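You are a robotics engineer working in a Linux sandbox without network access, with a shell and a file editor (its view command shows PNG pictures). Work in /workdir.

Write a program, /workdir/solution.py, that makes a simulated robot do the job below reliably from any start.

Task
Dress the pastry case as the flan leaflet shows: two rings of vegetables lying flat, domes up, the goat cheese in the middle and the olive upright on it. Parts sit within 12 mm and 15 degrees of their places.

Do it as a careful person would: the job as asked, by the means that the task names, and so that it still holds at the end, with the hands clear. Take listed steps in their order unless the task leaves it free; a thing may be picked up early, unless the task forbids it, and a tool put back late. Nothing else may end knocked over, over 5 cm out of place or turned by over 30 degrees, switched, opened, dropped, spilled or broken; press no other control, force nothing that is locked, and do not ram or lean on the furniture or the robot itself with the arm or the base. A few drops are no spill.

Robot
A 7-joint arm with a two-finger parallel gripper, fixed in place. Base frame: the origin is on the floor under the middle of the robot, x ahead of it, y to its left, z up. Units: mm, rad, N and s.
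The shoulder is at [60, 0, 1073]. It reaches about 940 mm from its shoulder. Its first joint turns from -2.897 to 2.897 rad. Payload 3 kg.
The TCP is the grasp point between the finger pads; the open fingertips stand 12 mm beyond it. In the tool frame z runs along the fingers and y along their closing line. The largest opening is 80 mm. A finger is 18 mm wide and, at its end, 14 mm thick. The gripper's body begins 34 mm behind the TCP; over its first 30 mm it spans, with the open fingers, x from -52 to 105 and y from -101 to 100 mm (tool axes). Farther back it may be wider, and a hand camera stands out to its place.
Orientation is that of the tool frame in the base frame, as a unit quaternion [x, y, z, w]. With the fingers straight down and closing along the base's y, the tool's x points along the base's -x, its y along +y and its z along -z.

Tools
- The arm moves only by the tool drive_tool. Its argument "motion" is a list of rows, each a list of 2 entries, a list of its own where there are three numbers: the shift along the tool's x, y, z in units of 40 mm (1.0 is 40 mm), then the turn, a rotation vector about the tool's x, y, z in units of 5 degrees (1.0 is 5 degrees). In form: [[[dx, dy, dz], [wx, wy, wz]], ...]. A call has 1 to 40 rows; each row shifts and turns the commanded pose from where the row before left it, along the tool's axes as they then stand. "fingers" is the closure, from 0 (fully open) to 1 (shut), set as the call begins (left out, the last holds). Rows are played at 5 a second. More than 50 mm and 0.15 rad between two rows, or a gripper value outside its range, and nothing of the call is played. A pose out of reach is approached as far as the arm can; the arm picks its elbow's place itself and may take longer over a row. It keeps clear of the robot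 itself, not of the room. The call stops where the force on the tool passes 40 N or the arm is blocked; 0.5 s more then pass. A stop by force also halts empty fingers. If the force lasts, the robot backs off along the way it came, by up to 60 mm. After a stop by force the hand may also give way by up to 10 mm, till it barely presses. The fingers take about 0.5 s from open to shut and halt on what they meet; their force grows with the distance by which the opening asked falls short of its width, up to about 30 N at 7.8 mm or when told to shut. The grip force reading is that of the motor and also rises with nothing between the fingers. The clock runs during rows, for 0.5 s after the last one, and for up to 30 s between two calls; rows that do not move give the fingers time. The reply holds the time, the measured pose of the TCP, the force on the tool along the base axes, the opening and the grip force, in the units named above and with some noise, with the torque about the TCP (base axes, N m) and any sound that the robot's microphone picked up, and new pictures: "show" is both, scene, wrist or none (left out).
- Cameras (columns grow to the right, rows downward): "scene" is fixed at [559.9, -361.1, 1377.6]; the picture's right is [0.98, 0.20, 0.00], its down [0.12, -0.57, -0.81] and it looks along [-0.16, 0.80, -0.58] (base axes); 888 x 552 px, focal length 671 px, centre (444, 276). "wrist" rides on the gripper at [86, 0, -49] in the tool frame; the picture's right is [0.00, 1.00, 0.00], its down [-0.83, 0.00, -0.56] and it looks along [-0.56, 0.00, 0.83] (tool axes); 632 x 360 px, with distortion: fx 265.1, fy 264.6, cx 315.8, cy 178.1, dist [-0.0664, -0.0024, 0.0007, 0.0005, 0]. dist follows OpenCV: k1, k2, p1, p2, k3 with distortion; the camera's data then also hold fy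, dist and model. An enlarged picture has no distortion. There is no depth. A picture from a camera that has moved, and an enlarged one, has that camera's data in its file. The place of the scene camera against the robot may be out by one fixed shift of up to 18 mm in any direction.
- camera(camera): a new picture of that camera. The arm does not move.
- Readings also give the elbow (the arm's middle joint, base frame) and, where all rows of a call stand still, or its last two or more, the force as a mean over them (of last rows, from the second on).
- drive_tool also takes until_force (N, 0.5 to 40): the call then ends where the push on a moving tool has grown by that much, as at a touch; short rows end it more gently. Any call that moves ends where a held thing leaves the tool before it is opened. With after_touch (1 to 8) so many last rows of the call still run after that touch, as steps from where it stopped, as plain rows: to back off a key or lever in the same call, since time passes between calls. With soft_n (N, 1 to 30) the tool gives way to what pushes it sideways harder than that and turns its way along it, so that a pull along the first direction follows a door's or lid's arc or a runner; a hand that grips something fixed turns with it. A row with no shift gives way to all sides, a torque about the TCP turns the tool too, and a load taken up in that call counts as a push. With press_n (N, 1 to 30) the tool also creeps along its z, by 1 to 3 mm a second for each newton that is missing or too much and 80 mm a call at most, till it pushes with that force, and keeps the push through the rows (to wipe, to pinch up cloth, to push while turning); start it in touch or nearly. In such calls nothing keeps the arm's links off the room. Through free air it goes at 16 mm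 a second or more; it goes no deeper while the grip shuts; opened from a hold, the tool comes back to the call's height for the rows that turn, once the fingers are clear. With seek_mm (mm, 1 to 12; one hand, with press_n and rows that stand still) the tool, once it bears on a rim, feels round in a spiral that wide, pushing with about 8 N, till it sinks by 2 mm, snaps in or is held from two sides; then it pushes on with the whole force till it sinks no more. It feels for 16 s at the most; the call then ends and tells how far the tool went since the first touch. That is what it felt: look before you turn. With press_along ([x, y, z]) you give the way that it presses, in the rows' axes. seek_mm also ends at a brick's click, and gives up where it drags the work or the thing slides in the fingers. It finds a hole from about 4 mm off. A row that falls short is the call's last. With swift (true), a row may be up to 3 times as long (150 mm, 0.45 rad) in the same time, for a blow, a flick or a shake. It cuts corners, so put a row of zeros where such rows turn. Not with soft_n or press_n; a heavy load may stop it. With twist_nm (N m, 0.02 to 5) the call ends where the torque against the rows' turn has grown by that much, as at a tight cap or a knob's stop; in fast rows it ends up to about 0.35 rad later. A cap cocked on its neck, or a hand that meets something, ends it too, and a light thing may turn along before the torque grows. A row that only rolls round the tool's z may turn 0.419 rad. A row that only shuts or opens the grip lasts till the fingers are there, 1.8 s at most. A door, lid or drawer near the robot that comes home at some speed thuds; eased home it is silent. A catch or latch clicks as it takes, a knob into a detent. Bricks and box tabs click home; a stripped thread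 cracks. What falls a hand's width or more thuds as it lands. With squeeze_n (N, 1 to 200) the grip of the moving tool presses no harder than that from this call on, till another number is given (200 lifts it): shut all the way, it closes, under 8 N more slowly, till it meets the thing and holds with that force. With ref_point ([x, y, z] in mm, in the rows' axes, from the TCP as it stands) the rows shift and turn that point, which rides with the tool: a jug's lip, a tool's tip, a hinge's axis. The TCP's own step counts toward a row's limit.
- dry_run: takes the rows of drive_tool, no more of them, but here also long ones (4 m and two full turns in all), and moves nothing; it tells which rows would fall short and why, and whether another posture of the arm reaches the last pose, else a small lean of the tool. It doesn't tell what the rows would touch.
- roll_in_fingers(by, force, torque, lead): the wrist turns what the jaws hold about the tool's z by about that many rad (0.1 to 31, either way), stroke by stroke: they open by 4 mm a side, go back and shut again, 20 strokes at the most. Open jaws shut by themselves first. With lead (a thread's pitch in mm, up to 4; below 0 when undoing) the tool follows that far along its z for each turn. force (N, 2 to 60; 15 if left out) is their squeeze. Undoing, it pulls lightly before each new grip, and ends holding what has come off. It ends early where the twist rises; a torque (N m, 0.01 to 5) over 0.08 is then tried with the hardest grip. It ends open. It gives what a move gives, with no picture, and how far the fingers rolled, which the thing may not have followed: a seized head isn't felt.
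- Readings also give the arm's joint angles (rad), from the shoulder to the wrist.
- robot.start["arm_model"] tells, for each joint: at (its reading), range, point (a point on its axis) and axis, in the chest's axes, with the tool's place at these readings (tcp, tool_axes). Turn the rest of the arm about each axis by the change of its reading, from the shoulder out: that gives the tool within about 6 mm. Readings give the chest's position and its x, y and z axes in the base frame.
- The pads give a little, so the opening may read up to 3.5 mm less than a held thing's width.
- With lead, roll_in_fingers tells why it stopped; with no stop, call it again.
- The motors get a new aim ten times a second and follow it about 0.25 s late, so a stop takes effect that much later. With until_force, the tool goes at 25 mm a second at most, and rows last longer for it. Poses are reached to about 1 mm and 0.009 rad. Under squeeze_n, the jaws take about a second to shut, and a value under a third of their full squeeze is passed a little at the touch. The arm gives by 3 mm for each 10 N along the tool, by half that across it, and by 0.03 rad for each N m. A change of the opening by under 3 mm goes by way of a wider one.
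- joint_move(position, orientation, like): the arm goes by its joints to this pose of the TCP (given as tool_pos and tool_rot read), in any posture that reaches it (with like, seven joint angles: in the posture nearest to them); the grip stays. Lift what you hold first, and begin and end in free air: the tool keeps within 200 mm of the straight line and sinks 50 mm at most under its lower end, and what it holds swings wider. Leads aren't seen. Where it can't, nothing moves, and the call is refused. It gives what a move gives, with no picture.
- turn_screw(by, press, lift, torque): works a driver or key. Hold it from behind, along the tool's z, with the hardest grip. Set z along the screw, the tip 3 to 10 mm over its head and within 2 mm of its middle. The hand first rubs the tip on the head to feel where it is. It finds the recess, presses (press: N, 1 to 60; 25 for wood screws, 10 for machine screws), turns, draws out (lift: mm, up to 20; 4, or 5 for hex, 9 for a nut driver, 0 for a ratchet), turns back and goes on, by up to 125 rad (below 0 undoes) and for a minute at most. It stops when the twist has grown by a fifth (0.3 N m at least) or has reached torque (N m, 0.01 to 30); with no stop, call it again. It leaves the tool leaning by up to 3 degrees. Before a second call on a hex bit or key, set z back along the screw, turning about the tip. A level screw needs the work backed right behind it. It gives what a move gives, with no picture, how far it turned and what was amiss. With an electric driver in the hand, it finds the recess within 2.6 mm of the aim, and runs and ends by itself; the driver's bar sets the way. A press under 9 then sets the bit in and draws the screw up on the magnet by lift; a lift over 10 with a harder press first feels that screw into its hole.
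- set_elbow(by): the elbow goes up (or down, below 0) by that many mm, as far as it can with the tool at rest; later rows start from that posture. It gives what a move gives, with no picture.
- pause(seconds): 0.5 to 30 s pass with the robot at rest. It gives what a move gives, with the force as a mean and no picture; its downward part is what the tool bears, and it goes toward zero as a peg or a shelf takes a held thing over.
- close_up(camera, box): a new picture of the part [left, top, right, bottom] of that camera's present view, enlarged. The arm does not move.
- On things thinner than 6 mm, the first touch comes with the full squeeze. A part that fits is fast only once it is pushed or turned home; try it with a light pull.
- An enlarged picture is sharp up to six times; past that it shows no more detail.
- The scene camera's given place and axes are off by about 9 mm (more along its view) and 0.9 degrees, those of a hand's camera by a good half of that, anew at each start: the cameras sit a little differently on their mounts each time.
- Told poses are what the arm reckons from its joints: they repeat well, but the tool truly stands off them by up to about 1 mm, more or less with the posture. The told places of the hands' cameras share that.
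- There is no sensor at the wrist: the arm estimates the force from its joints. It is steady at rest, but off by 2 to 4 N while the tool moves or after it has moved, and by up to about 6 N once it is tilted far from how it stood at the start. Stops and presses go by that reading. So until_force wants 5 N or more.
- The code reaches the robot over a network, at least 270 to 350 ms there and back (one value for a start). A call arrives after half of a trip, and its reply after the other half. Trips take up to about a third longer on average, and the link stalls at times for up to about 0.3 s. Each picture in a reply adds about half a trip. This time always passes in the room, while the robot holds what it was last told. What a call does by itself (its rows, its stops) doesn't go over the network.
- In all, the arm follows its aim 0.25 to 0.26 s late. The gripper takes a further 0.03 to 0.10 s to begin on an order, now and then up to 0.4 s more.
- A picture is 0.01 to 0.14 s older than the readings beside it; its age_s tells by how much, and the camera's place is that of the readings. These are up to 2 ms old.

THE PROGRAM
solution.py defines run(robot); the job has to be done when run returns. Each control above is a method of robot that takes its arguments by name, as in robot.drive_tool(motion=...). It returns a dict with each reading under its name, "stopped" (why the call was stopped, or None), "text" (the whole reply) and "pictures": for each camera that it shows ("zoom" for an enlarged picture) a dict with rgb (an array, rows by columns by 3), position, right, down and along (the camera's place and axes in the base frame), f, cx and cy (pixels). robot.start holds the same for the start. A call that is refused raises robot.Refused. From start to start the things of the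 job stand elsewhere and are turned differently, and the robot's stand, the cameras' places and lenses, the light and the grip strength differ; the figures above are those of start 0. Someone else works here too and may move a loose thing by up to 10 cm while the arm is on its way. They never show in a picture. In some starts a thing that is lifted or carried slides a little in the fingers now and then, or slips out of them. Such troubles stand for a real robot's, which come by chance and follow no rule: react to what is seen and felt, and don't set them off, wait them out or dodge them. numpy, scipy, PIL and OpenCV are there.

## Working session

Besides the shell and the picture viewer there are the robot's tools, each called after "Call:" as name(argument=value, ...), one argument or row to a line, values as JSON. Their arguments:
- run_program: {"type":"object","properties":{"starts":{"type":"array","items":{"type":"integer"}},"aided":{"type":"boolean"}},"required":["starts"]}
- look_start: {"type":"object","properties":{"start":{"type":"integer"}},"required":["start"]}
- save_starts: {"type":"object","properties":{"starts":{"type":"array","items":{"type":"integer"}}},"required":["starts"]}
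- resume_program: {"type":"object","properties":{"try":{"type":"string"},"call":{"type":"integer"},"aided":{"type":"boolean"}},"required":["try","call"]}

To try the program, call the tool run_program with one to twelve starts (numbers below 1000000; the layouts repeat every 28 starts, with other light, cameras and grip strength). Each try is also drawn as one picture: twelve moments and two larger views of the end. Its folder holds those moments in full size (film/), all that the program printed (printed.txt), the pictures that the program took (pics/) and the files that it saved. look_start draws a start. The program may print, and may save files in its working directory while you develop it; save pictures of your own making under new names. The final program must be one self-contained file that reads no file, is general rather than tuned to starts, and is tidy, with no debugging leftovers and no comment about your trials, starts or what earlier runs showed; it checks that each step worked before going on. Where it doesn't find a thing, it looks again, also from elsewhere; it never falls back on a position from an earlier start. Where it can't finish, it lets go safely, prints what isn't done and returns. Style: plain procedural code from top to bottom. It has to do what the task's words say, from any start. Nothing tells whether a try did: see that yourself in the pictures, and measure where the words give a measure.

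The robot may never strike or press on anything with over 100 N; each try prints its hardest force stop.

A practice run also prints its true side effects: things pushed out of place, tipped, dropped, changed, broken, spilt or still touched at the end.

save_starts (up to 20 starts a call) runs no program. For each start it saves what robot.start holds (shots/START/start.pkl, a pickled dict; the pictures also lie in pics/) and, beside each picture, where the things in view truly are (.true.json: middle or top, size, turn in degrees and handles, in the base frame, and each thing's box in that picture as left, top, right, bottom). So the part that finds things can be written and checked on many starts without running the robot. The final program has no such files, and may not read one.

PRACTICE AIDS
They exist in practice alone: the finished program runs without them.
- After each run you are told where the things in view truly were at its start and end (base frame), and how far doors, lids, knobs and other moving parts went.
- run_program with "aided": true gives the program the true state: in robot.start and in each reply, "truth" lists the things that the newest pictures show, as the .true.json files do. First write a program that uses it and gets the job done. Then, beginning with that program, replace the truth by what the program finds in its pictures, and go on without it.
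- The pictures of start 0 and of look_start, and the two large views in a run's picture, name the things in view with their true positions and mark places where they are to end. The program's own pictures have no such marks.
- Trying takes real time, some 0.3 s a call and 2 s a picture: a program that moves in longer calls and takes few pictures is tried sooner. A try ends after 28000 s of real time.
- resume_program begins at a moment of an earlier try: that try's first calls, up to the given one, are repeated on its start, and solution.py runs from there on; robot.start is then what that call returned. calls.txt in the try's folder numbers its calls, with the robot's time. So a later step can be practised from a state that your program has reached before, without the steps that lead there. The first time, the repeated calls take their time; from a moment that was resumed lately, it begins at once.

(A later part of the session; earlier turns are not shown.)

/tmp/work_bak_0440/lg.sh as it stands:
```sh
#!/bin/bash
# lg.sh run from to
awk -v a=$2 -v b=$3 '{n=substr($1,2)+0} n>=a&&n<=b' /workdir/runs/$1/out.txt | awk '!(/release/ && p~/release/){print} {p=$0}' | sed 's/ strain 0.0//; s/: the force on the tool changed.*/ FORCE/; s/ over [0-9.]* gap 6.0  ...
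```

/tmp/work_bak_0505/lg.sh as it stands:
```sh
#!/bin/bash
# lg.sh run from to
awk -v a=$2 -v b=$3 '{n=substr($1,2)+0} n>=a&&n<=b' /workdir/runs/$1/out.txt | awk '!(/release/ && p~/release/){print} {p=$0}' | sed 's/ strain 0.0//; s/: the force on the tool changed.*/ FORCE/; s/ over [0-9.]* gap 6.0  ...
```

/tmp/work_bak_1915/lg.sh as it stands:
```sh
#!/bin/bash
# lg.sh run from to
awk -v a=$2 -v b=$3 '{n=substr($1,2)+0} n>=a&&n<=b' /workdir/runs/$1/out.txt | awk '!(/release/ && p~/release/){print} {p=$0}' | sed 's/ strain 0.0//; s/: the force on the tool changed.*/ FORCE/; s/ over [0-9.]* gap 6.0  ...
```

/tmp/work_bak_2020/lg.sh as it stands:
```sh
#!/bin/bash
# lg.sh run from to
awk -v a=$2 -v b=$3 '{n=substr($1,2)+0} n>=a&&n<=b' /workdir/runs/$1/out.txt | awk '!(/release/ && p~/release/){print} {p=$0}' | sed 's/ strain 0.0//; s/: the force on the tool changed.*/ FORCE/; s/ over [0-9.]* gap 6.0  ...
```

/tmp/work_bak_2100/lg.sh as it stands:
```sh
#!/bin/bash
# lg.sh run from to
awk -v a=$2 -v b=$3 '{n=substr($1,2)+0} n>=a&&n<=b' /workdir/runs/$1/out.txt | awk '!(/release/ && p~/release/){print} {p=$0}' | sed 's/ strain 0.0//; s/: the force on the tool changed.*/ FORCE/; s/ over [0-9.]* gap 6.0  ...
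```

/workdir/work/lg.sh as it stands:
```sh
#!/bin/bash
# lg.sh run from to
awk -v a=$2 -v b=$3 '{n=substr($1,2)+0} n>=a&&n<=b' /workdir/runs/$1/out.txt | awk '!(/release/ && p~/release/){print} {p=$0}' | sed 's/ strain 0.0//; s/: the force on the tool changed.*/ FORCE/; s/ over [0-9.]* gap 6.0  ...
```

View /workdir/runs/029_start17/film.png

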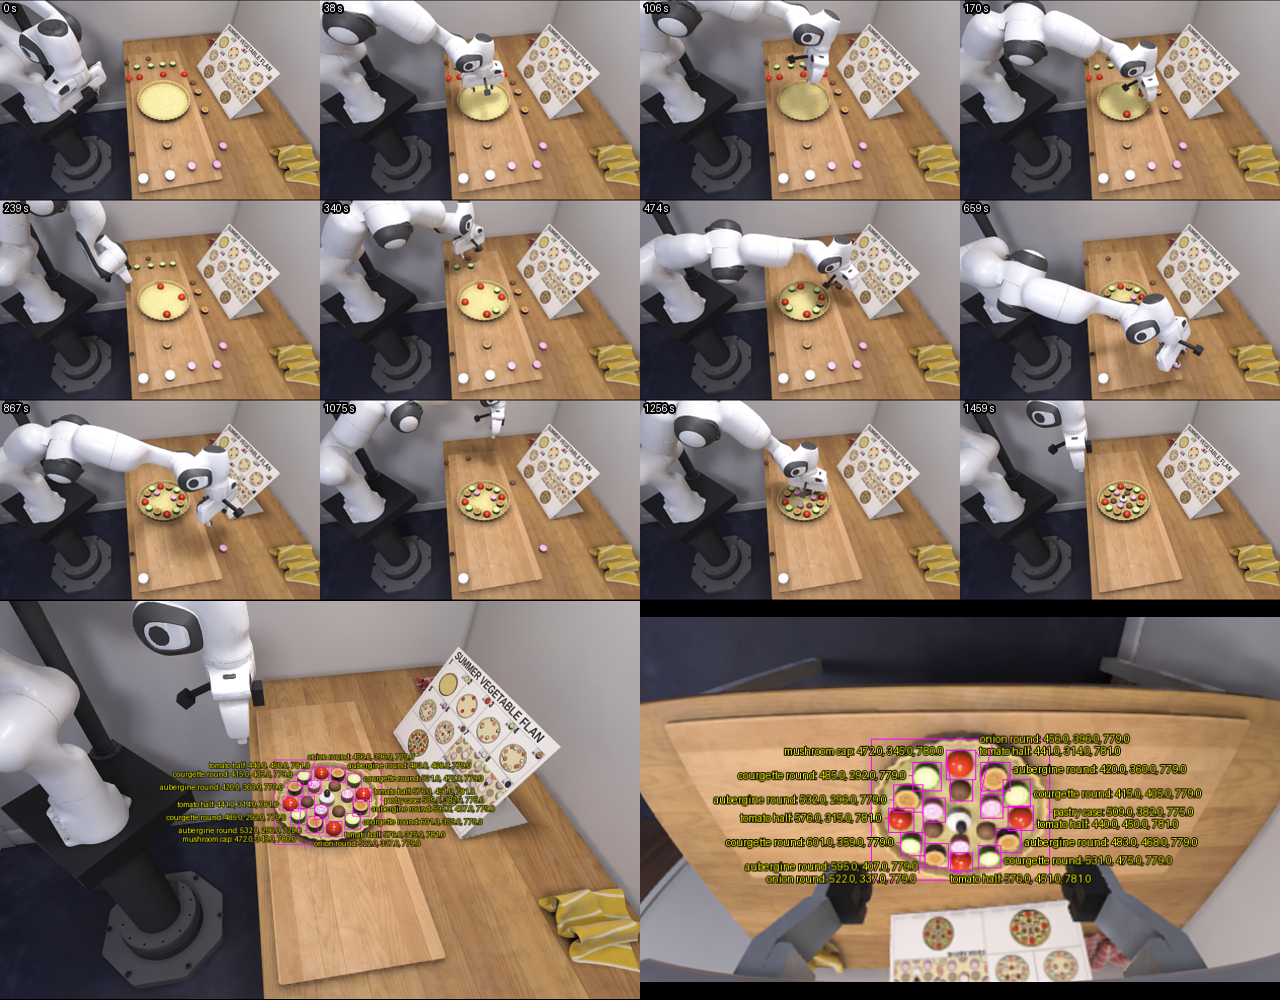

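```bash
cd /workdir/work; ./lg.sh 029_start17 259 541 190
```

```text
[259] in case 2 | 20
[259] === place 12 onion try 0 clock 567.9
[259] grip oni(867,326,758.9|0|0.91) cost 2.2 yaw 202 lean 32 strain 0.7
[265] case cas(509,382,788.4|0|0.86) [0.4 0.3 0. ]
[267] in case 2 | 19
[273] searched [866.8 325.5 750.4] oni(803,162,770.9|0|0.88) oni(883,227,770.9|0|0.83) oni(867,326,758.9|0|0.83) 20
[273] === place 12 onion try 1 clock 597.8
[273] grip oni(803,162,770.9|0|0.88) cost -4.8 yaw 165 lean 0
[273] grip oni(803,162,770.9|0|0.88) cost -4.8 yaw 165 lean 0
[275] grip oni(803,162,770.9|0|0.88) cost -6.0 yaw 150 lean 0
[277] grip oni(803,162,770.9|0|0.89) cost -6.3 yaw 150 lean 0
[281] shut 33.8 3.5 [0.0, -1.2, 1.3]
[283] held 0.62 -> 0.87 [-0.9  0.  12.7] [ 0.9  0.  -0.4] turn -1
[283] release cost -12.2 gap 5.0 room 3.0 miss 0.0 lift 0.0 flat 0 slant 0 yaw 185 lean 0
[285] held 0.48 -> 0.74 [-0.9  0.  12.7] [ 1.1  0.  -0.2] turn 0
[285] release cost -12.3 gap 5.0 room 3.0 miss 0.0 lift 0.0 flat 0 slant 0 yaw 185 lean 0
[287] held 0.74 -> 0.75 [ 0.2  0.  12.5] [ 0.6  0.  -0.6] turn -0
[288] down [ 0.5 -0.1  0.4] [-0.9, -1.9, 2.2] 33.8
[293] case cas(508,382,788.4|0|0.85) [0.1 0.2 0. ]
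[295] in case 2 | 20
[295] === place 13 onion try 0 clock 645.1
[295] grip oni(883,227,770.9|0|0.83) cost 0.6 yaw 180 lean 32 strain 0.2
[297] grip oni(883,227,770.9|0|0.83) cost -1.2 yaw 180 lean 32 strain 0.2
[299] grip oni(883,227,779.8|17|0.84) cost 1.8 yaw 191 lean 26 strain 0.6
[303] shut 0.0 22.4 [-1.8, -2.3, 10.6]
[305] drive 6 [ 0.6  0.3 -2.2] None
[306] LOST OR MISSED [879.7 228.  832.1] 79.5
[309] drive 11 [-0.3 -2.2 -0.2] None
[310] case cas(509,382,788.4|0|0.86) [0.1 0.1 0. ]
[312] in case 2 | 20
[318] searched [879.7 228.  762.4] oni(867,325,758.9|0|0.86) oni(890,209,770.9|0|0.84) 20
[318] === place 13 onion try 1 clock 698.5
[318] grip oni(867,325,758.9|0|0.86) cost 2.0 yaw 202 lean 32 strain 0.7
[318] grip oni(867,325,758.9|0|0.86) cost 2.0 yaw 202 lean 32 strain 0.7
[324] case cas(509,382,788.4|0|0.87) [0.  0.1 0. ]
[326] in case 2 | 19
[332] searched [867.  325.5 750.4] oni(890,209,770.9|0|0.82) oni(867,326,758.9|0|0.82) 20
[332] === place 13 onion try 2 clock 727.5
[332] grip oni(890,209,770.9|0|0.82) cost 0.8 yaw 172 lean 32 strain 0.4
[332] grip oni(890,209,770.9|0|0.82) cost 0.8 yaw 172 lean 32 strain 0.4
[334] grip oni(890,209,770.9|0|0.82) cost -0.7 yaw 172 lean 32 strain 0.4
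[336] grip oni(891,209,777.3|16|0.70) cost 2.4 yaw 181 lean 44
[340] shut 33.3 3.7 [0.1, 0.6, 2.2]
[342] held 0.63 -> 0.69 [-2.1  0.  11. ] [ 0.8 -0.   1.7] turn 15
[342] release cost -10.1 gap 5.0 room 3.0 miss 0.0 lift 0.0 flat 56 slant 6 yaw -10 lean 50
[344] held 0.44 -> 0.49 [-2.1  0.  11. ] [ 1.4 -0.   2. ] turn 21
[345] drive 9 [ 0.  -0.6  1.5] stopped in row 9 FORCE
[345] down [ 0.  -0.6  1.5] [1.5, -1.9, 2.1] 33.0
[350] case cas(508,382,788.4|0|0.78) [-0.3 -0.2  0. ]
[352] in case 2 | 20
[352] === place 14 onion try 0 clock 771.6
[352] grip oni(867,326,758.9|0|0.82) cost 3.0 yaw 202 lean 32 strain 0.7
[356] grip oni(867,326,768.5|9|0.67) cost 0.7 yaw 201 lean 35 strain 0.6
[358] grip oni(868,326,766.6|17|0.65) cost 2.9 yaw 209 lean 30 strain 0.9
[362] shut 21.1 2.4 [0.5, -0.4, 7.4]
[365] LOST OR MISSED [862.6 326.1 820. ] 80.0
[368] drive 10 [-0.2  1.8 -1.2] None
[369] case cas(508,383,788.4|0|0.84) [-0.2  0.2  0. ]
[371] in case 2 | 20
[377] searched [862.6 326.1 750.4] oni(872,315,758.9|0|0.82) 20
[377] === place 14 onion try 1 clock 829.9
[377] grip oni(872,315,758.9|0|0.82) cost 2.2 yaw 188 lean 32 strain 0.8
[377] grip oni(872,315,758.9|0|0.82) cost 2.2 yaw 188 lean 32 strain 0.8
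[381] grip oni(872,315,768.7|9|0.73) cost 1.9 yaw 191 lean 38 strain 0.7
[385] case cas(509,382,788.4|0|0.85) [0.2 0.  0. ]
[387] in case 2 | 19
[393] searched [872.2 315.2 750.4] oni(872,315,758.9|0|0.85) 20
[393] === place 14 onion try 2 clock 867.5
[393] grip oni(872,315,758.9|0|0.85) cost 2.2 yaw 188 lean 32 strain 0.8
[393] grip oni(872,315,758.9|0|0.85) cost 2.2 yaw 188 lean 32 strain 0.8
[397] grip oni(872,315,768.6|9|0.75) cost 1.3 yaw 193 lean 43 strain 0.4
[401] case cas(508,382,788.4|0|0.86) [-0.1 -0.   0. ]
[403] in case 2 | 19
[409] searched [872.2 315.3 750.4] oni(872,315,758.9|0|0.83) 20
[409] === place 14 onion try 3 clock 903.5
[412] case cas(508,382,788.4|0|0.86) [-0.2 -0.1  0. ]
[414] in case 2 | 20
[432] stock aub(418,361,779.9|0|0.78) aub(482,469,779.9|0|0.77) aub(594,407,779.9|0|0.77) aub(532,297,779.9|0|0.68) che(677,9,770.4|0|1.26) cou(530,476,779.9|0|0.91) cou(600,359,779.9|0|0.88
[432] === place 14 onion try 4 clock 944.0
[432] grip oni(872,315,758.9|0|0.90) cost 2.7 yaw 187 lean 32 strain 0.8
[432] grip oni(872,315,758.9|0|0.90) cost 2.7 yaw 187 lean 32 strain 0.8
[433] drive 16 [-0.4 -1.1 -1.7] None
[436] grip oni(872,315,768.9|8|0.66) cost 2.0 yaw 187 lean 39 strain 0.7
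[440] case cas(509,382,788.4|0|0.84) [ 0.2 -0.1  0. ]
[442] in case 2 | 19
[448] searched [872.5 315.  750.4] oni(872,315,758.9|0|0.86) 20
[448] === place 14 onion try 5 clock 985.8
[448] grip oni(872,315,758.9|0|0.86) cost 2.2 yaw 187 lean 32 strain 0.8
[448] grip oni(872,315,758.9|0|0.86) cost 2.2 yaw 187 lean 32 strain 0.8
[452] grip oni(873,315,768.4|9|0.70) cost 2.3 yaw 187 lean 38 strain 0.8
[455] drive 11 [-0.5  0.6 -2.1] None
[456] case cas(508,382,788.4|0|0.85) [-0.1 -0.   0. ]
[458] in case 2 | 19
[464] searched [872.1 315.2 750.4] oni(872,315,758.9|0|0.82) 20
[464] === place 14 onion try 6 clock 1020.9
[464] grip oni(872,315,758.9|0|0.82) cost 2.2 yaw 187 lean 32 strain 0.8
[464] grip oni(872,315,758.9|0|0.82) cost 2.2 yaw 187 lean 32 strain 0.8
[468] grip oni(873,315,768.6|9|0.72) cost 2.2 yaw 187 lean 38 strain 0.8
[472] case cas(508,382,788.4|0|0.87) [-0. -0.  0.]
[474] in case 2 | 19
[480] searched [872.2 315.2 750.4] oni(872,315,758.9|0|0.83) 20
[480] === place 14 onion try 7 clock 1057.7
[483] case cas(509,382,788.4|0|0.88) [ 0.3 -0.1  0. ]
[485] in case 2 | 20
[503] stock aub(593,407,779.9|0|0.74) aub(418,361,779.9|0|0.74) aub(531,297,779.9|0|0.72) aub(481,469,779.9|0|0.72) che(677,9,770.4|0|1.40) cou(529,476,779.9|0|0.86) cou(600,359,779.9|0|0.86
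[503] === place 14 onion try 8 clock 1096.1
[503] grip oni(872,315,758.9|0|0.90) cost 3.0 yaw 187 lean 32 strain 0.8
[503] grip oni(872,315,758.9|0|0.90) cost 6.8 yaw 187 lean 32 strain 0.7
[503] grip oni(872,315,758.9|0|0.90) cost 3.0 yaw 187 lean 32 strain 0.8
[503] grip oni(872,315,758.9|0|0.90) cost 6.8 yaw 187 lean 32 strain 0.7
[504] drive 24 [-0.2 -3.4  0.6] None
[508] drive 9 [-1.  -1.3 -1.3] None
[509] case cas(508,382,788.4|0|0.87) [-0.1  0.   0. ]
[511] in case 2 | 19
[517] searched [872.2 315.  750.4] oni(872,315,758.9|0|0.86) 20
[517] === place 14 onion try 9 clock 1132.3
[517] grip oni(872,315,758.9|0|0.86) cost 2.2 yaw 187 lean 32 strain 0.8
[517] grip oni(872,315,758.9|0|0.86) cost 2.2 yaw 187 lean 32 strain 0.8
[521] grip oni(872,315,768.8|9|0.77) cost 1.2 yaw 189 lean 35 strain 0.8
[523] grip oni(873,316,758.9|0|0.52) cost 0.7 yaw 188 lean 32 strain 0.8
[527] shut 33.3 2.6 [0.2, -0.2, 2.7]
[529] held 0.40 -> 0.74 [-1.2 -0.  11.8] [-0.   0.  -0.6] turn -20
[529] release cost -9.6 gap 5.0 room 3.0 miss 4.0 lift 0.0 flat 52 slant 3 yaw 110 lean 49
[531] held 0.43 -> 0.78 [-1.3  0.  11.2] [1.  0.  0.7] turn 23
[531] release cost -10.7 gap 5.0 room 3.0 miss 4.0 lift 0.0 flat 29 slant 0 yaw 110 lean 29
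[533] held 0.67 -> 0.76 [-0.2  0.  11.9] [-0.5  0.  -0.8] turn -20
[534] down [-0.1  0.6  0.2] [0.8, 1.0, 3.4] 33.3
[539] case cas(508,382,788.4|0|0.90) [ 0.1 -0.1  0. ]
[541] in case 2 | 20
[541] === place 15 mushroom try 0 clock 1183.0
[541] grip mus(558,601,759.4|0|0.91) cost -2.6 yaw 60 lean 0 strain 0.6
```

```bash
cd /workdir/work; ./lg.sh 029_start45 278 355 190; sed -n 1,14p ../runs/029_start17/out.txt | cut -c1-200; cat rp.py
```

```text
[278] case cas(509,382,788.6|0|0.85) [-0.2 -0.2  0. ]
[278] in case 1 | 20
[278] === place 12 onion try 0 clock 621.1
[278] grip oni(869,326,759.1|0|0.94) cost 3.2 yaw 202 lean 32 strain 0.8
[278] grip oni(869,326,759.1|0|0.94) cost 7.0 yaw 202 lean 32 strain 0.7
[282] grip oni(869,327,776.1|0|0.75) cost 0.3 yaw 202 lean 32 strain 0.7
[284] grip oni(869,326,764.7|16|0.67) cost 2.9 yaw 210 lean 32 strain 0.9
[288] shut 32.4 5.8 [0.2, -0.7, 6.3]
[289] drive 5 [ -0.2   0.5 -33.6] stopped in row 3: the held thing left the tool; the commanded pose is now the measured one
[289] LOST OR MISSED [863.5 326.6 791.6] 21.9
[293] case cas(509,382,788.6|0|0.90) [-0.1  0.1  0. ]
[293] in case 1 | 19
[299] searched [863.5 326.6 750.6] oni(805,162,771.1|0|0.85) oni(884,227,771.1|0|0.83) oni(870,326,759.1|0|0.82) 20
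[299] === place 12 onion try 1 clock 675.2
[299] grip oni(870,326,759.1|0|0.82) cost 2.3 yaw 202 lean 32 strain 0.8
[299] grip oni(870,326,759.1|0|0.82) cost 2.3 yaw 202 lean 32 strain 0.8
[301] grip oni(870,326,759.1|0|0.82) cost 0.7 yaw 202 lean 32 strain 0.8
[303] grip oni(870,326,759.1|0|0.61) cost 0.6 yaw 202 lean 32 strain 0.8
[307] shut 33.6 5.2 [-0.4, -0.6, 2.4]
[309] held 0.65 -> 0.75 [-1.5  0.  11.6] [ 0.4 -0.1  1.4] turn -5
[309] release cost -12.3 gap 5.0 room 3.0 miss 0.0 lift 0.0 flat 32 slant 0 yaw 200 lean 32
[311] held 0.68 -> 0.82 [-1.5  0.  11.6] [ 0.4  0.1 -0.8] turn 1
[312] down [ 0.8  0.2 -0.7] [-0.1, 0.7, 4.3] 33.6
[317] case cas(510,382,788.6|0|0.89) [0.2 0.2 0. ]
[319] in case 2 | 20
[319] === place 13 onion try 0 clock 719.2
[319] grip oni(805,162,771.1|0|0.85) cost -4.8 yaw 128 lean 0
[321] grip oni(805,162,771.1|0|0.85) cost -6.0 yaw 112 lean 0
[323] grip oni(805,162,771.1|0|0.89) cost -6.3 yaw 113 lean 0
[327] shut 33.1 4.3 [-0.5, 0.1, 2.5]
[329] held 0.58 -> 0.93 [-0.5  0.  11.8] [ 1.2  0.2 -0.8] turn -2
[329] release cost -11.8 gap 5.0 room 3.0 miss 0.0 lift 0.0 flat 2 slant 0 yaw -5 lean 2
[331] held 0.89 -> 0.90 [ 0.7  0.2 11. ] [ 0.9  0.2 -0.6] turn -0
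[332] down [ 0.1 -0.5 -0.1] [0.4, 0.8, 4.0] 33.1
[337] case cas(510,383,788.6|0|0.86) [0.  0.4 0. ]
[337] in case 1 | 20
[337] === place 14 onion try 0 clock 757.8
[337] grip oni(884,227,771.1|0|0.83) cost 1.4 yaw 180 lean 32 strain 0.3
[339] grip oni(884,227,771.1|0|0.83) cost -1.0 yaw 180 lean 32 strain 0.3
[341] grip oni(884,227,771.1|0|0.68) cost -1.1 yaw 180 lean 32 strain 0.2
[345] shut 33.4 5.3 [-0.5, -0.1, 2.1]
[347] held 0.63 -> 0.78 [-1.1 -0.  11.7] [-1.1 -0.  -1.4] turn -20
[347] release cost -11.3 gap 5.0 room 3.0 miss 2.0 lift 0.0 flat 32 slant 0 yaw 115 lean 32
[349] held 0.66 -> 0.83 [-1.1 -0.  11.7] [ 0.3  0.1 -0.8] turn 2
[350] down [-0.  -0.6  0.1] [-0.5, 0.4, 2.2] 33.4
[355] case cas(510,383,788.6|0|0.91) [0.2 0.3 0. ]
[355] in case 1 | oni(523,334,780.1|0|0.54) 20
[355] === place 15 mushroom try 0 clock 799.6
[355] grip mus(560,602,759.6|0|0.87) cost -2.6 yaw 68 lean 0 strain 0.7
[9] table cas(505,381,775.0|0|0.78) [506.8 380.5 749. ] [859.5 330. ] -44.43 0.034 leaflet 0.95
[21] calibrate 32 134 134 [ -2.9   6.3 -10.2] [771.5]
[21] calibrate 12 134 134 [ -3.    6.3 -10.1] [771.5]
[21] calibrate 5 113 113 [ -3.    6.4 -10.3] [771.6]
[21] calibrate 4 113 113 [ -3.    6.4 -10.3] [771.6]
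[21] mount [ -3.    6.4 -10.3] [0.1 3.5 9.6] [771.6]
[21] table cas(508,382,788.6|0|0.90) [506.2 384.2 762.6] [856.5 325.5] -45.02 0.034 leaflet 0.92
[39] stock aub(709,458,759.1|0|0.86) aub(620,548,759.1|0|0.85) aub(668,184,771.1|0|0.65) aub(753,80,771.1|0|0.65) che(677,9,770.6|0|1.29) cou(382,656,771.1|0|0.92) cou(222,503,771.1|0|0.90) cou(334,61
[39] mount [ -2.2   6.3 -10.4] [-0.4  0.1  8.9] [771.4]
[39] table cas(508,382,788.4|0|0.90) [509.1 382.4 762.4] [858. 327.] -45.03 0.035 leaflet 0.93
[39] stock aub(620,548,758.9|0|0.88) aub(709,458,758.9|0|0.88) aub(668,183,770.9|0|0.74) aub(753,80,770.9|0|0.71) che(677,9,770.4|0|1.40) cou(382,656,770.9|0|0.94) cou(222,503,770.9|0|0.90) cou(334,61
[41] case cas(508,382,788.4|0|0.92) [ 0.  -0.4  0. ]
[41] in case 1 | 20
[41] === place 0 tomato try 0 clock 105.9
# loads a run's log; view(n) gives the wrist view of call n
from lib import *
import os,time
class Replay:
    class Refused(Exception): pass
    def __init__(s,run):
        s.dir=f'/workdir/runs/{run}'; s.start,s.log=pickle.load(open(s.dir+'/log.pkl','rb')); s.n=0
        s.files={}
        for c in ('wrist','scene'):
            fs=sorted(glob.glob(f'{s.dir}/pics/*_{c}.png'),key=lambda f:int(os.path.basename(f).split('_')[0]))
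            calls=[i+1 for i,(n,k,r) in enumerate(s.log) if c in r['pictures']]
            s.files.update({(n,c):f for n,f in zip(calls,fs[len(fs)-len(calls):])})
    def reply(s,n):
        name,k,r=s.log[n-1]; r=dict(r)
        r['pictures']={c:dict(p,rgb=cv2.imread(s.files[n,c])[...,::-1].copy()) for c,p in r['pictures'].items()}
        return r
    def __getattr__(s,name):
        def call(**k):
            s.n+=1
            assert s.log[s.n-1][0]==name,(s.n,name,s.log[s.n-1][0])
            return s.reply(s.n)
        return call
    def view(s,job,n):
        r=s.reply(n); p=r['pictures']['wrist']
        fr=Rotation.from_matrix(np.array([p['right'],p['down'],p['along']]).T@CAMERA_AXES).as_matrix()
        v=make_view(p,(p['position']-fr@CAMERA_AT,fr),next(x[2]['width'] for x in s.log[n-1::-1] if 'width' in x[2])); aim_view(v,job['mount']); v['job']=job; v['n']=n; v['rgb']*=s.gains()
        return v
    def gains(s):
        if 'g' not in s.__dict__: s.g=balance([make_view(s.reply(n)['pictures']['wrist']) for n in s.shots()[:4]])
        return s.g
    def shots(s): return [i+1 for i,(n,k,r) in enumerate(s.log) if 'wrist' in r['pictures']]
    def job(s,n):
        if 'jobs' not in s.__dict__: s.jobs=pickle.load(open(s.dir+'/jobs.pkl','rb'))
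        j=s.jobs[max(k for k in s.jobs if k<=n)]
        return dict(j,things=[dict(t) for t in j['things']],reading=next(x[2] for x in s.log[n-1::-1] if 'width' in x[2]))
    def raw(s,n,scale=1): return cv2.resize(s.reply(n)['pictures']['wrist']['rgb'][...,::-1],None,fx=scale,fy=scale,interpolation=cv2.INTER_CUBIC)
```

```bash
cd /workdir/work; cat p5_parts.py
```

```text
# ---------------------------------------------------------------- finding the parts

# The share of its outline that a well-seen part shows.
SURE = {"tomato": 0.78, "courgette": 0.74, "aubergine": 0.7, "onion": 0.72, "mushroom": 0.76, "cheese": 0.88,
        "olive": 0.72}


def tilt(thing):
    """The angle by which a part is off lying flat or standing upright."""
    return np.arccos(np.clip(thing["axis"][2] if thing["kind"] in DOMES else abs(thing["axis"][2]), -1, 1))


def flat_at(kind, spot, height):
    return part(kind, np.append(spot[:2], height + HEIGHT[kind] / 2))


def supports(job, kind, spot, doubt=10.0):
    """The heights of the level surfaces on which a part within doubt of this spot may stand."""
    heights = set(ground(job, spot + doubt * heading(np.arange(8) * np.pi / 4)).tolist())
    heights.update(thing["centre"][2] + HEIGHT[thing["kind"]] / 2 for thing in job["things"]
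                   if thing["kind"] in FACE_RADIUS and tilt(thing) < 0.1 and length((thing["centre"] - spot)[:2]) < 25
                   and ((kind, thing["kind"]) == ("olive", "cheese") or spot[2] > thing["centre"][2] + 10))
    return sorted(heights)


def resting_poses(job, kind, spot):
    """The usual poses of a part near this spot: flat, or leaning on an edge of the board."""
    board = job["board"]
    poses = [flat_at(kind, spot, height) for height in supports(job, kind, spot)]
    offset = (spot - board["centre"]) @ board["axes"][:2].T
    for i in np.flatnonzero(abs(abs(offset) - board["half"] - 10) < 25):
        outward = board["axes"][i] * np.sign(offset[i])
        poses.append(part(kind, np.append(spot[:2], board["centre"][2] + HEIGHT[kind] / 2 - 4), unit(UP + outward / 2)))
    return poses


def fallen_poses(job, rough):
    """The poses of a part about where this rough fit is that has rolled over or lies propped on something."""
    kind, spot = rough["kind"], rough["centre"]
    heights = supports(job, kind, spot)
    ways = heading(job["board"]["angle"] + np.arange(6) * np.pi / 3)
    if kind in DOMES:
        lever = HEIGHT[kind] / 2 - 2
        poses = [dict(flat_at(kind, spot, height), axis=-UP) for height in heights]
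        poses += [part(kind, spot + lever * (axis - rough["axis"]), axis) for angle in (0.75, 1.4, 2.1)
                  for axis in UP * np.cos(angle) + ways * np.sin(angle)]
    else:
        poses = [part(kind, np.append(spot[:2], height + RADIUS[kind]), way)
                 for height in heights for way in heading(job["board"]["angle"] + np.arange(6) * np.pi / 6)]
    if kind != "olive":
        poses += [part(kind, np.append(spot[:2], heights[-1] + 19), unit(UP + 0.8 * way)) for way in ways]
    if in_case(job, spot):
        poses.append(flat_at(kind, spot, heights[0] + 17))
    return poses


def propped(job, thing, slack=2.5):
    """Whether the part touches anything that could keep it from lying flat."""
    points = surface(thing)
    gaps = [solid_distance(points, job["case"]["centre"], UP, CASE_WALL)]
    gaps += [thing_distance(points, other) for other in neighbours(job, thing)]
    return np.min(gaps) < slack or np.ptp([ground(job, points, edge) for edge in (-2.0, 2.0)]) > 0


def merit(job, thing):
    """A fit's score, less a fine where the part would hang in the air or stick in the ground or in another part."""
    points = surface(thing)
    hangs = np.min(points[:, 2] - ground(job, points, 2.0)) > 3.5 and not propped(job, thing, 4.0)
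    sticks = any(np.min(thing_distance(points, other)) < -4.5 for other in neighbours(job, thing))
    sunk = np.max(ground(job, points, -4.0) - points[:, 2])
    return thing["score"] - 0.15 * (hangs or sticks) - 0.3 * ramp(sunk, 2.5, 8.0)


def best_fit(job, views, poses, reach):
    """The best of the fits that start from these poses."""
    rough = sorted((fit(views, start, [reach, (reach + 6) / 2, 6, 4, 3], LEVEL) for start in poses),
                   key=lambda found: -merit(job, found))
    if rough[0]["score"] < 0.1:
        return rough[0]
    fine = [fit(views, start, [6, 4, 3, 2.5, 2, 2], FREE) for start in rough[:2 + len(poses) // 6]]
    return max(fine, key=lambda found: merit(job, found))


def settle(job, views, thing):
    """Set a fitted part exactly flat on its surface where the pictures allow it, and never below that surface."""
    kind, spot = thing["kind"], thing["centre"]
    flats = [flat_at(kind, spot, height) for height in supports(job, kind, spot, 4.5)]
    flat = max((fit(views, start, [4, 2.5, 2, 2], LEVEL) for start in flats), key=lambda found: found["score"])
    allowance = 0.15 * ramp(tilt(thing), 0.3, 0.15) if propped(job, thing) else 0.35 * ramp(tilt(thing), 0.5, 0.3)
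    if merit(job, flat) > merit(job, thing) - 0.02 - allowance * ramp(abs(flat["centre"][2] - spot[2]), 9, 5):
        return flat
    points = surface(thing)
    return dict(thing, centre=spot + max(np.max(ground(job, points, -2.0) - points[:, 2]), 0) * UP)


def locate(job, views, kind, spot, known=()):
    """The best fit of a part of this kind near the spot."""
    found = best_fit(job, views, resting_poses(job, kind, spot) + list(known), 8 if known else 18)
    if found["score"] > 0.25 and (merit(job, found) < max(SURE[kind], found["score"] - 0.1) or kind == "olive"):
        fallen = best_fit(job, views, fallen_poses(job, found), 8)
        if merit(job, fallen) > merit(job, found) + (0.05 if kind in DOMES else 0.02):
            found = fallen
    return settle(job, views, found) if found["score"] > 0.25 else found


def shows(view, thing):
    """Whether this view shows the part clearly about where it is thought to be; glare can blot it out."""
    return fit([view], thing, [4, 2.5, 2], LEVEL)["score"] > SURE[thing["kind"]] - 0.22


def follow(job, views, thing):
    """The best fit of a known part about where it was."""
    kind, clear = thing["kind"], [view for view in views if shows(view, thing)]
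    if 0 < len(clear) < sum(in_sight(view, thing) for view in views):
        # Views that disagree are taken as spoilt by glare, unless another pose suits them all.
        level, free = (fit(views, thing, [6, 4, 3, 2], freedom)["score"] for freedom in (LEVEL, FREE))
        if free < max(level + 0.08, SURE[kind] - 0.05):
            views = clear
    found = fit(views, thing, [4, 3, 2], LEVEL)
    if tilt(thing) < 0.01 and found["score"] > SURE[kind]:
        return found
    return locate(job, views, kind, thing["centre"], [thing])


def candidates(job, views, kind, centre, half):
    """Spots where the colours suggest a part of this kind, the likeliest first."""
    grid = plane(centre, job["board"]["angle"], half, 2.0)
    grid[..., 2] = ground(job, grid) + 10
    total, count = np.zeros(grid.shape[:2], np.float32), np.zeros(grid.shape[:2], np.float32)
    for view in views:
        rgb, seen = sample(view, grid)
        signal = (shades(rgb) @ CONTRAST[kind]).astype(np.float32)
        signal[~seen] = signal.max()
        standing_out = cv2.morphologyEx(signal, cv2.MORPH_TOPHAT, np.ones((int(RADIUS[kind]) + 14,) * 2))
        total += ramp(standing_out, 0.15, 0.4) * likeness(kind, rgb) * seen
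        count += seen
    colour = total / np.maximum(count, 1)
    response = cv2.GaussianBlur(colour, (0, 0), RADIUS[kind] / 3) - cv2.GaussianBlur(colour, (0, 0), RADIUS[kind])
    peaks = (response == ndimage.maximum_filter(response, 11)) & (response > 0.03)
    return grid[peaks][np.argsort(-response[peaks])][:4 * COUNT[kind] + 6]


def tally(things, kind):
    return sum(thing["kind"] == kind for thing in things)


def take_stock(job, views, centre, half):
    """Replace what is known of the parts in a region by what these views show."""
    def inside(thing):
        return np.all(abs((thing["centre"] - centre) @ job["board"]["axes"][:2].T) < half)

    def claim(entry):
        """A part that is missing from the list goes before one that would be over the recipe's count."""
        proof, kind = entry[0], entry[1]["kind"]
        return proof - SURE[kind] + 0.2 if tally(kept, kind) < COUNT[kind] else min(proof - SURE[kind], 0.2)

    shown = [thing for thing in job["things"] if inside(thing) and any(in_sight(view, thing) for view in views)]
    kept = without(job["things"], *shown)
    found = [follow(job, views, thing) for thing in shown]
    sure = [thing for thing in found if thing["score"] > SURE[thing["kind"]] - 0.1]
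    # A part that is seen just where it was needs less proof than a new one.
    ranked = [(thing["score"] + 0.2 * (length(thing["centre"] - old["centre"]) < 6), thing)
              for thing, old in zip(found, shown)]
    for kind in [kind for kind in COUNT if tally(sure, kind) < COUNT[kind]]:
        # A part that is not accounted for may lie on top of others.
        apart = 5 if tally(kept + sure, kind) >= COUNT[kind] else -8
        for spot in candidates(job, views, kind, centre, np.add(half, 20)):
            beside = [other["kind"] for other in kept + sure
                      if length((other["centre"] - spot)[:2]) < RADIUS[other["kind"]] + apart]
            if all((other, kind) == ("cheese", "olive") or (other != kind and tally(sure, other) > COUNT[other])
                   for other in beside):
                thing = locate(job, views, kind, spot)
                ranked.append((thing["score"], thing))
                if thing["score"] > SURE[kind] + 0.05:
                    sure.append(thing)
    while ranked:
        entry = max(ranked, key=claim)
        ranked = without(ranked, entry)
        if claim(entry) > 0 and not any(overlap(entry[1], other) for other in kept):
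            kept.append(entry[1])
    job["things"] = kept


def without(things, *others):
    return [thing for thing in things if not any(thing is other for other in others)]


def nearest(job, kind, spot, within):
    """The known part of this kind that is nearest to the spot, if there is one within that distance."""
    near = [thing for thing in job["things"] if thing["kind"] == kind and length(thing["centre"] - spot) < within]
    return min(near, key=lambda thing: length(thing["centre"] - spot), default=None)
```

```bash
cd /workdir/work; cat p2_see.py; cat lib.py
```

```text
# ---------------------------------------------------------------- pictures

def make_view(picture, tool=None, width=80.0):
    """A picture with its camera; with the tool's pose, the fingers are masked out."""
    view = {"rgb": cv2.GaussianBlur(picture["rgb"].astype(np.float32), (0, 0), 0.6),
            "told": (np.array(picture["position"], float),
                     Rotation.from_matrix([picture["right"], picture["down"], picture["along"]]).as_matrix()),
            "focal": np.array([picture["f"], picture.get("fy", picture["f"])]),
            "middle": np.array([picture["cx"], picture["cy"]]),
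            "dist": picture.get("dist", np.zeros(5)), "tool": tool, "width": width}
    aim_view(view, np.zeros(6))
    return view


def aim_view(view, mount):
    """Correct the camera's told pose by the error of its mount (shift and turn, camera axes)."""
    place, axes = view["told"]
    view["place"] = place + mount[:3] @ axes
    view["axes"] = turn(mount[3:]).T @ axes
    hidden = np.ones(view["rgb"].shape[:2], np.uint8)
    hidden[2:-2, 2:-2] = 0
    if view["tool"] is not None:
        tcp, frame = view["tool"]
        slack = 1.0 if mount.any() else 8.0
        for side in (-1, 1):
            for sections in (((12, 0, 15), (-6, 0, 15)), ((-6, 8, 16), (-24, 16, 27), (-45, 10, 27))):
                corners = [(x * (10 + slack), side * (view["width"] / 2 + y), z + dz * slack)
                           for z, near, far in sections for y in (near - slack, far + slack)
                           for x in (-1, 1) for dz in (-1, 1)]
                pixels = project(view, tcp + np.array(corners) @ frame.T)
                cv2.fillConvexPoly(hidden, cv2.convexHull(np.rint(pixels).astype(np.int32)), 1)
    view["free"] = 1.0 - hidden.astype(np.float32)


def project(view, points):
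    q = (points - view["place"]) @ view["axes"].T
    xy = q[..., :2] / np.maximum(q[..., 2:], 1.0)
    x, y = xy[..., 0], xy[..., 1]
    r2 = np.minimum(x * x + y * y, 3.2)
    k1, k2, p1, p2, _ = view["dist"]
    skew = np.stack([2 * p1 * x * y + p2 * (r2 + 2 * x * x), p1 * (r2 + 2 * y * y) + 2 * p2 * x * y], -1)
    bent = xy * (1 + k1 * r2 + k2 * r2 * r2)[..., None] + np.clip(skew, -0.02, 0.02)
    return np.clip(bent * view["focal"] + view["middle"], -2000, 3000)


def sample(view, points):
    """Colours at a 2-D array of points in the room, and which of them are in sight."""
    pixels = project(view, points).astype(np.float32)
    return (cv2.remap(view["rgb"], pixels, None, cv2.INTER_LINEAR),
            cv2.remap(view["free"], pixels, None, cv2.INTER_LINEAR) > 0.99)


def shades(rgb):
    """Brightness, redness and blueness of colours, all as logarithms."""
    log = np.log(rgb + 6)
    return np.stack([log[..., 1], log[..., 0] - log[..., 1], log[..., 2] - log[..., 1]], -1)


def balance(views):
    """Even out the colour cast of these views from one camera; return the gains that do it."""
    rgb = np.concatenate([view["rgb"][::3, ::3].reshape(-1, 3) for view in views])
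    _, red, blue = shades(rgb).T
    wood = (red - blue > 0.45) & (red > 0.12) & (red < 0.55) & (blue < -0.2) & (abs(rgb.max(-1) - 165) < 80)
    cast = np.median([red[wood], blue[wood]], axis=1) - WOOD if wood.mean() > 0.05 else np.zeros(2)
    gains = np.exp(-np.insert(np.clip(cast, -0.12, 0.12), 1, 0.0)).astype(np.float32)
    for view in views:
        view["rgb"] *= gains
    return gains


def likeness(kind, rgb):
    """How well each colour could belong to the outside of that kind of thing, from 0 to 1."""
    _, red, blue = np.moveaxis(shades(rgb), -1, 0)
    magenta, peak = red + blue, rgb.max(-1)
    if kind == "tomato":
        return ramp(red, 0.5, 0.8) * ramp(blue, 0.15, -0.05)
    if kind == "courgette":
        return ramp(red, 0.18, 0.03) * ramp(blue, -0.1, -0.3) * ramp(peak, 200, 150)
    if kind == "aubergine":
        purple = ramp(magenta, -0.1, 0.1) * ramp(red, 0.05, 0.2) * ramp(blue, -0.45, -0.25)
        mirrored_filling = ramp(red, -0.02, 0.05) * ramp(red, 0.26, 0.18) * ramp(blue, -0.58, -0.46)
        return np.maximum(purple, 0.7 * mirrored_filling) * ramp(peak, 150, 100)
    if kind == "onion":
        return ramp(magenta, 0.08, 0.25) * ramp(red, 0.03, 0.12) * ramp(blue, -0.25, -0.05) * ramp(peak, 40, 70)
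    if kind == "mushroom":
        return ramp(magenta, -0.25, -0.08) * ramp(red, 0.14, 0.24) * ramp(red, 0.72, 0.6) * ramp(blue, 0.02, -0.08)
    if kind == "cheese":
        return ramp(red - blue, 0.6, 0.35) * ramp(abs(magenta), 0.25, 0.15) * ramp(blue, 0.2, 0.1) * ramp(peak, 35, 60)
    if kind == "olive":
        return ramp(peak, 125, 75) * ramp(blue, -0.45, -0.2) * ramp(red, 0.65, 0.5)
    if kind == "case":
        return ramp(red + 0.55 * blue, 0.04, -0.08) * ramp(peak, 45, 75)
    if kind == "glaring case":
        return np.maximum(likeness("case", rgb) * ramp(rgb[..., 1], 215, 195), ramp(rgb[..., 1], 238, 250))
    if kind == "paper":
        return ramp(abs(red), 0.2, 0.12) * ramp(abs(blue), 0.22, 0.12) * ramp(peak, 70, 110)
    warm = ramp(red, 0.03, 0.08) * ramp(red, 0.65, 0.55) * ramp(blue, -0.03, -0.1)
    return warm * ramp(red + 0.55 * blue, -0.14, -0.08)


def face_likeness(kind, rgb):
    """The same for the cut face of a round, which glare may turn white."""
    _, red, blue = np.moveaxis(shades(rgb), -1, 0)
    if kind == "courgette":
        colour = ramp(red, 0.2, 0.1) * ramp(blue, -0.08, -0.2)
    elif kind == "aubergine":
        colour = np.maximum(ramp(red, 0.0, 0.08), ramp(rgb[..., 1], 215, 245)) * ramp(blue, -0.08, -0.2)
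    elif kind == "onion":
        colour = ramp(red + blue, 0.04, 0.16) * ramp(blue, -0.12, -0.02)
    else:
        colour = ramp(red - blue, 0.35, 0.22) * ramp(abs(red + blue), 0.2, 0.12)
    return np.maximum(colour * ramp(rgb.max(-1), 50, 80), 0.55 * ramp(rgb.min(-1), 190, 220))


# ---------------------------------------------------------------- fitting outlines

FREE = np.diag([7.0, 7.0, 2.0, 0.11, 0.11, 0.11])
LEVEL = FREE[:2]


def outline(view, thing):
    """Points on the edges that this camera sees of the thing, their outward directions, and which bound a cut face."""
    kind, count = thing["kind"], 160 if thing["kind"] == "case" else 48
    points = surface(thing, count)
    rays = points - view["place"]
    sight = unit(thing["centre"] - view["place"]) if kind != "case" else -UP
    flat = (rays @ across(sight).T) / np.maximum(rays @ sight, 1.0)[:, None]
    order = cv2.convexHull((flat * 1000).astype(np.float32), returnPoints=False)[:, 0]
    order = np.append(order, order[0])
    run = np.append(0, np.cumsum(length(np.diff(flat[order], axis=0)) + 1e-9))
    at = (np.arange(count) + 0.5) / count * run[-1]
    i = np.searchsorted(run, at) - 1
    tangents = points[order[i + 1]] - points[order[i]]
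    spots = points[order[i]] + tangents * ((at - run[i]) / (run[i + 1] - run[i]))[:, None]
    middles = np.tile(thing["centre"], (count, 1))
    cut = np.zeros(count, bool)
    if kind in FACE_RADIUS:
        face = thing["axis"] * -np.sign(thing["axis"] @ sight) * HEIGHT[kind] / 2
        side = (spots - thing["centre"]) @ unit(face) < HEIGHT[kind] / 2 - 2
        ring = FACE_RADIUS[kind] * heading(np.arange(40) * np.pi / 20)[:, :2] @ across(thing["axis"])
        spots = np.vstack([spots[side], thing["centre"] + face + ring])
        tangents = np.vstack([tangents[side], np.cross(ring, face)])
        middles = np.vstack([middles[side], thing["centre"] + face + 0 * ring])
        cut = np.arange(len(spots)) >= side.sum()
    outward = unit(np.cross(spots - view["place"], tangents))
    return spots, outward * np.sign(np.sum(outward * (spots - middles), axis=1))[:, None], cut


def neighbours(job, thing):
    """The known parts near this one, leaving out an earlier sighting of itself."""
    def beside(other):
        apart = other["centre"] - thing["centre"]
        distinct = abs(apart[2]) > 13 or length(apart) > 0.65 * (RADIUS[other["kind"]] + RADIUS[thing["kind"]])
        return distinct and length(apart) < 65

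    return list(filter(beside, job["things"]))


def screened(view, thing, spots):
    """Which of the thing's points lie behind the board, the case's wall or another part."""
    hidden = np.zeros(len(spots), bool)
    job = view.get("job")
    if job is None:
        return hidden
    rays = unit(view["place"] - spots)
    if thing["kind"] == "case":
        tcp, frame = view["tool"]
        return (view["width"] < 60) & (length(np.cross(rays, tcp + 10 * frame[:, 2] - spots)) < 22)
    steps = spots[:, None] + rays[:, None] * np.arange(3, 60, 3)[:, None]
    hidden |= np.any(steps[..., 2] < ground(job, steps, 1.0) - 2.5, axis=1)
    hidden |= np.any(solid_distance(steps, job["case"]["centre"], UP, CASE_WALL) < -1.0, axis=1)
    for other in neighbours(job, thing):
        hidden |= np.any(thing_distance(steps, other) < 1.0, axis=1)
    return hidden


def backed(view, thing, spots):
    """Which of these points by the thing have another part behind them."""
    steps = spots[:, None] + unit(spots - view["place"])[:, None] * np.arange(0, 36, 5)[:, None]
    behind = np.zeros(len(spots), bool)
    for other in neighbours(view["job"], thing) if "job" in view and thing["kind"] != "case" else ():
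        behind |= np.any(thing_distance(steps, other) < 0, axis=1)
    return behind


def pixel_size(view, thing):
    return length(thing["centre"] - view["place"]) / view["focal"][0]


def find_edges(view, thing, reach):
    """Search across the outline for the thing's edges: points, directions, offsets, strengths, how many should show."""
    kind, pixel, (spots, outward, cut) = thing["kind"], pixel_size(view, thing), outline(view, thing)
    # From close by, the onion's outermost ring looks like a part of its skin.
    inset = SHEEN.get(kind, 0.0) + cut * (kind == "onion") * np.interp(pixel, (0.4, 1.2), (1.1, 0.0))
    spots = spots - inset[:, None] * outward
    step = max(pixel / 2, reach / 24)
    half = int(np.ceil(reach / step)) + 2
    offsets = np.arange(-half, half + 1) * step
    rgb, seen = sample(view, spots[:, None] + np.arange(-half - 6, half + 7)[:, None] * step * outward[:, None])
    tones = shades(rgb)
    signal, colour = tones @ CONTRAST[kind], likeness(kind, rgb)
    if cut.any():
        signal[cut], colour[cut] = tones[cut] @ FACE_CONTRAST[kind], face_likeness(kind, rgb[cut])
    # Against another part, any change of colour counts as an edge.
    crowded = (backed(view, thing, spots + 1.5 * outward) & ~cut)[:, None]
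    change = length((tones[:, 3:-9] - tones[:, 9:-3]) * (0.5, 1, 1))
    jump = np.maximum(signal[:, 3:-9] - signal[:, 9:-3], crowded * change)
    strength = ramp(jump, 0.06, 0.28) * (seen[:, 2:-10] & seen[:, 10:-2]) * np.maximum(colour[:, :-12], colour[:, 3:-9])
    slope = length(rgb[:, 7:-5] - rgb[:, 5:-7]) * (crowded | (signal[:, 5:-7] > signal[:, 7:-5]))
    strength[:, 1:-1] *= (slope[:, 1:-1] >= slope[:, :-2]) & (slope[:, 1:-1] > slope[:, 2:])
    preference = np.exp(-0.5 * (offsets / (half * step)) ** 2) * np.sqrt(slope)
    best = 1 + np.argmax((strength * preference)[:, 1:-1], axis=1)
    line = np.arange(len(spots))
    before, peak, after = slope[line, best - 1], slope[line, best], slope[line, best + 1]
    found = offsets[best] + step * np.clip((after - before) / (2 * (2 * peak - before - after) + 1e-6), -0.5, 0.5)
    keep = seen[:, half + 2:half + 11].all(axis=1) & ~screened(view, thing, spots)
    # The cheese's white side merges either with its face or, in the shade, with the ground.
    due = np.sum(keep & (cut | (kind != "cheese")))
    return spots[keep], outward[keep], found[keep], ramp(strength[line, best], 0.1, 0.7)[keep], due


def edge_equations(view, thing, reach):
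    """Normal equations for the thing's shift and turn, how many of its points lie on edges and how many should."""
    spots, outward, found, strength, due = find_edges(view, thing, reach)
    pixel = pixel_size(view, thing)
    noise = 0.3 + 0.4 * pixel + (1.5 if thing["kind"] == "case" else 0.0)
    weight = strength / (1 + (found / max(reach / 2.5, noise)) ** 2) ** 2 / noise ** 2
    rows = np.c_[outward, np.cross(spots - thing["centre"], outward), found]
    # Blur and sheen shift all edges of one picture alike, so their common offset counts for little.
    common = weight @ rows
    normal = (rows.T * weight) @ rows - np.outer(common, common) / (weight.sum() + 1 / (0.45 + 0.15 * pixel) ** 2)
    return normal, np.sum(strength * np.exp(-0.5 * (found / (1.5 * noise)) ** 2)), due


def in_sight(view, thing):
    return sample(view, surface(thing, 24)[None])[1].mean() > (0.06 if thing["kind"] == "case" else 0.45)


def fit(views, thing, reaches, freedom):
    """A copy of the thing, moved till its outline lies on the edges; freedom lists the shifts and turns allowed."""
    thing = dict(thing, score=0.0)
    views = sorted((view for view in views if in_sight(view, thing)),
                   key=lambda view: length(view["place"] - thing["centre"]))[:6]
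    moved = np.zeros(len(freedom))
    for reach in reaches if views else ():
        normal, agreeing, count = map(sum, zip(*(edge_equations(view, thing, reach) for view in views)))
        step = np.linalg.solve(freedom @ normal[:6, :6] @ freedom.T + np.eye(len(freedom)),
                               freedom @ normal[:6, 6] - moved)
        moved, change = moved + step, step @ freedom
        thing["centre"] = thing["centre"] + change[:3]
        thing["axis"] = turn(np.clip(change[3:], -0.25, 0.25)) @ thing["axis"]
        thing["score"] = agreeing / max(count, 24)
    return thing
import glob
for f in sorted(glob.glob('/workdir/work/p[0-9]_*.py')): exec(compile(open(f).read(),f,'exec'))
from d import *
CAMAX=np.array([[0,1,0],[-0.8269,0,-0.5625],[-0.5625,0,0.8269]])
def tool_of(pic,pos):
    Rc=np.array([pic['right'],pic['down'],pic['along']]); return np.array(pos,float),Rotation.from_matrix(Rc.T@CAMAX).as_matrix()
def kind_of(t):
    for k in list(COUNT)+['case']:
        if k in t['name']: return k
def draw(view,things,scale=1,box=None):
    im=cv2.resize(view['rgb'][...,::-1]*(0.6+0.4*view['free'][...,None]),None,fx=scale,fy=scale,interpolation=cv2.INTER_CUBIC).clip(0,255).astype('u1').copy()
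    for t in things:
        if not in_sight(view,t): continue
        p=(project(view,outline(view,t)[0])+.5)*scale-.5
        for q in p: cv2.circle(im,tuple(np.rint(q).astype(int)),0 if scale<2 else 1,(255,255,0),-1)
        q=(project(view,np.array([t['centre'],t['centre']+t['axis']*20]))+.5)*scale-.5
        cv2.line(im,tuple(np.rint(q[0]).astype(int)),tuple(np.rint(q[1]).astype(int)),(255,0,0),1)
    return im
def crop(view,t,n=220,w=70):
    c=project(view,t['centre']); s=n/(w/np.linalg.norm(t['centre']-view['place'])*view['focal'][0])
    M=np.array([[s,0,n/2-s*c[0]],[0,s,n/2-s*c[1]]])
    im=cv2.warpAffine(view['rgb'][...,::-1]*(0.6+0.4*view['free'][...,None]),M,(n,n),flags=cv2.INTER_CUBIC).clip(0,255).astype('u1').copy()
    p=project(view,outline(view,t)[0])*s+M[:,2]
    for q in p: cv2.circle(im,tuple(np.rint(q).astype(int)),1,(255,255,0),-1)
    cv2.putText(im,'%s %.2f %d z%.0f'%(t['kind'][:3],t['score'],np.degrees(angle_between(t['axis'],UP)),t['centre'][2]),(2,12),0,0.45,(255,255,255),1)
    return im
def crop_e(view,t,reach=3,n=220,w=70):
    im=crop(view,t,n,w)
    c=project(view,t['centre']); s=n/(w/np.linalg.norm(t['centre']-view['place'])*view['focal'][0])
    sp,o,f,st,_=find_edges(view,t,reach)
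    if len(sp):
        for q,k in zip((project(view,sp+o*f[:,None])-c)*s+n/2,st):
            if k>0.05: cv2.circle(im,tuple(np.rint(q).astype(int)),2 if k>.5 else 1,(0,255,255) if k>.5 else (255,0,255),-1)
    return im
np.set_printoptions(precision=2,suppress=True,linewidth=170)
DBG=[]
def stage1(s,run='009'):
    D=pickle.load(open(f'/workdir/runs/{run}_start{s}/log.pkl','rb')); job=D['job']; vs=[]; T={}
    import os
    if os.path.exists(f'mount{s}.pkl'): g=pickle.load(open(f'mount{s}.pkl','rb'))[1]; job['mount']=g[:6]; job['fill']=g[6]
    for tag,p,w,tr in D['log']:
        if tag=='find': continue
        fr=Rotation.from_matrix(np.array([p['right'],p['down'],p['along']]).T@CAMERA_AXES).as_matrix()
        v=make_view(p,(p['position']-fr@CAMERA_AT,fr),w); aim_view(v,job['mount']); v['tag']=tag; vs.append(v)
        for t in tr or []: T[tuple(t['centre'])]=t
    g=balance(vs[:4])
    for v in vs[4:]: v['rgb']*=g
    if 'fill' in job: map_table(job,vs,np.append(job['case']['centre'][:2],job['fill']))
    for v in vs: v['job']=job
    return job,vs,list(T.values())
S1=[0,3,4,6,8,9,10,12,13]
def note(*x,job=None):
    if VERBOSE: print(*x)
VERBOSE=False
def show(t): return "%s(%.0f,%.0f,%.1f|%d|%.2f)" % (t["kind"][:3], *t["centre"], np.degrees(tilt(t)), t["score"])
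def show_pose(p, f):
    l, y, t = lean_and_yaw(p, f)
    return "yaw %.0f lean %.0f strain %.1f" % (np.degrees(y), np.degrees(length(l)), strain(p, f))
```

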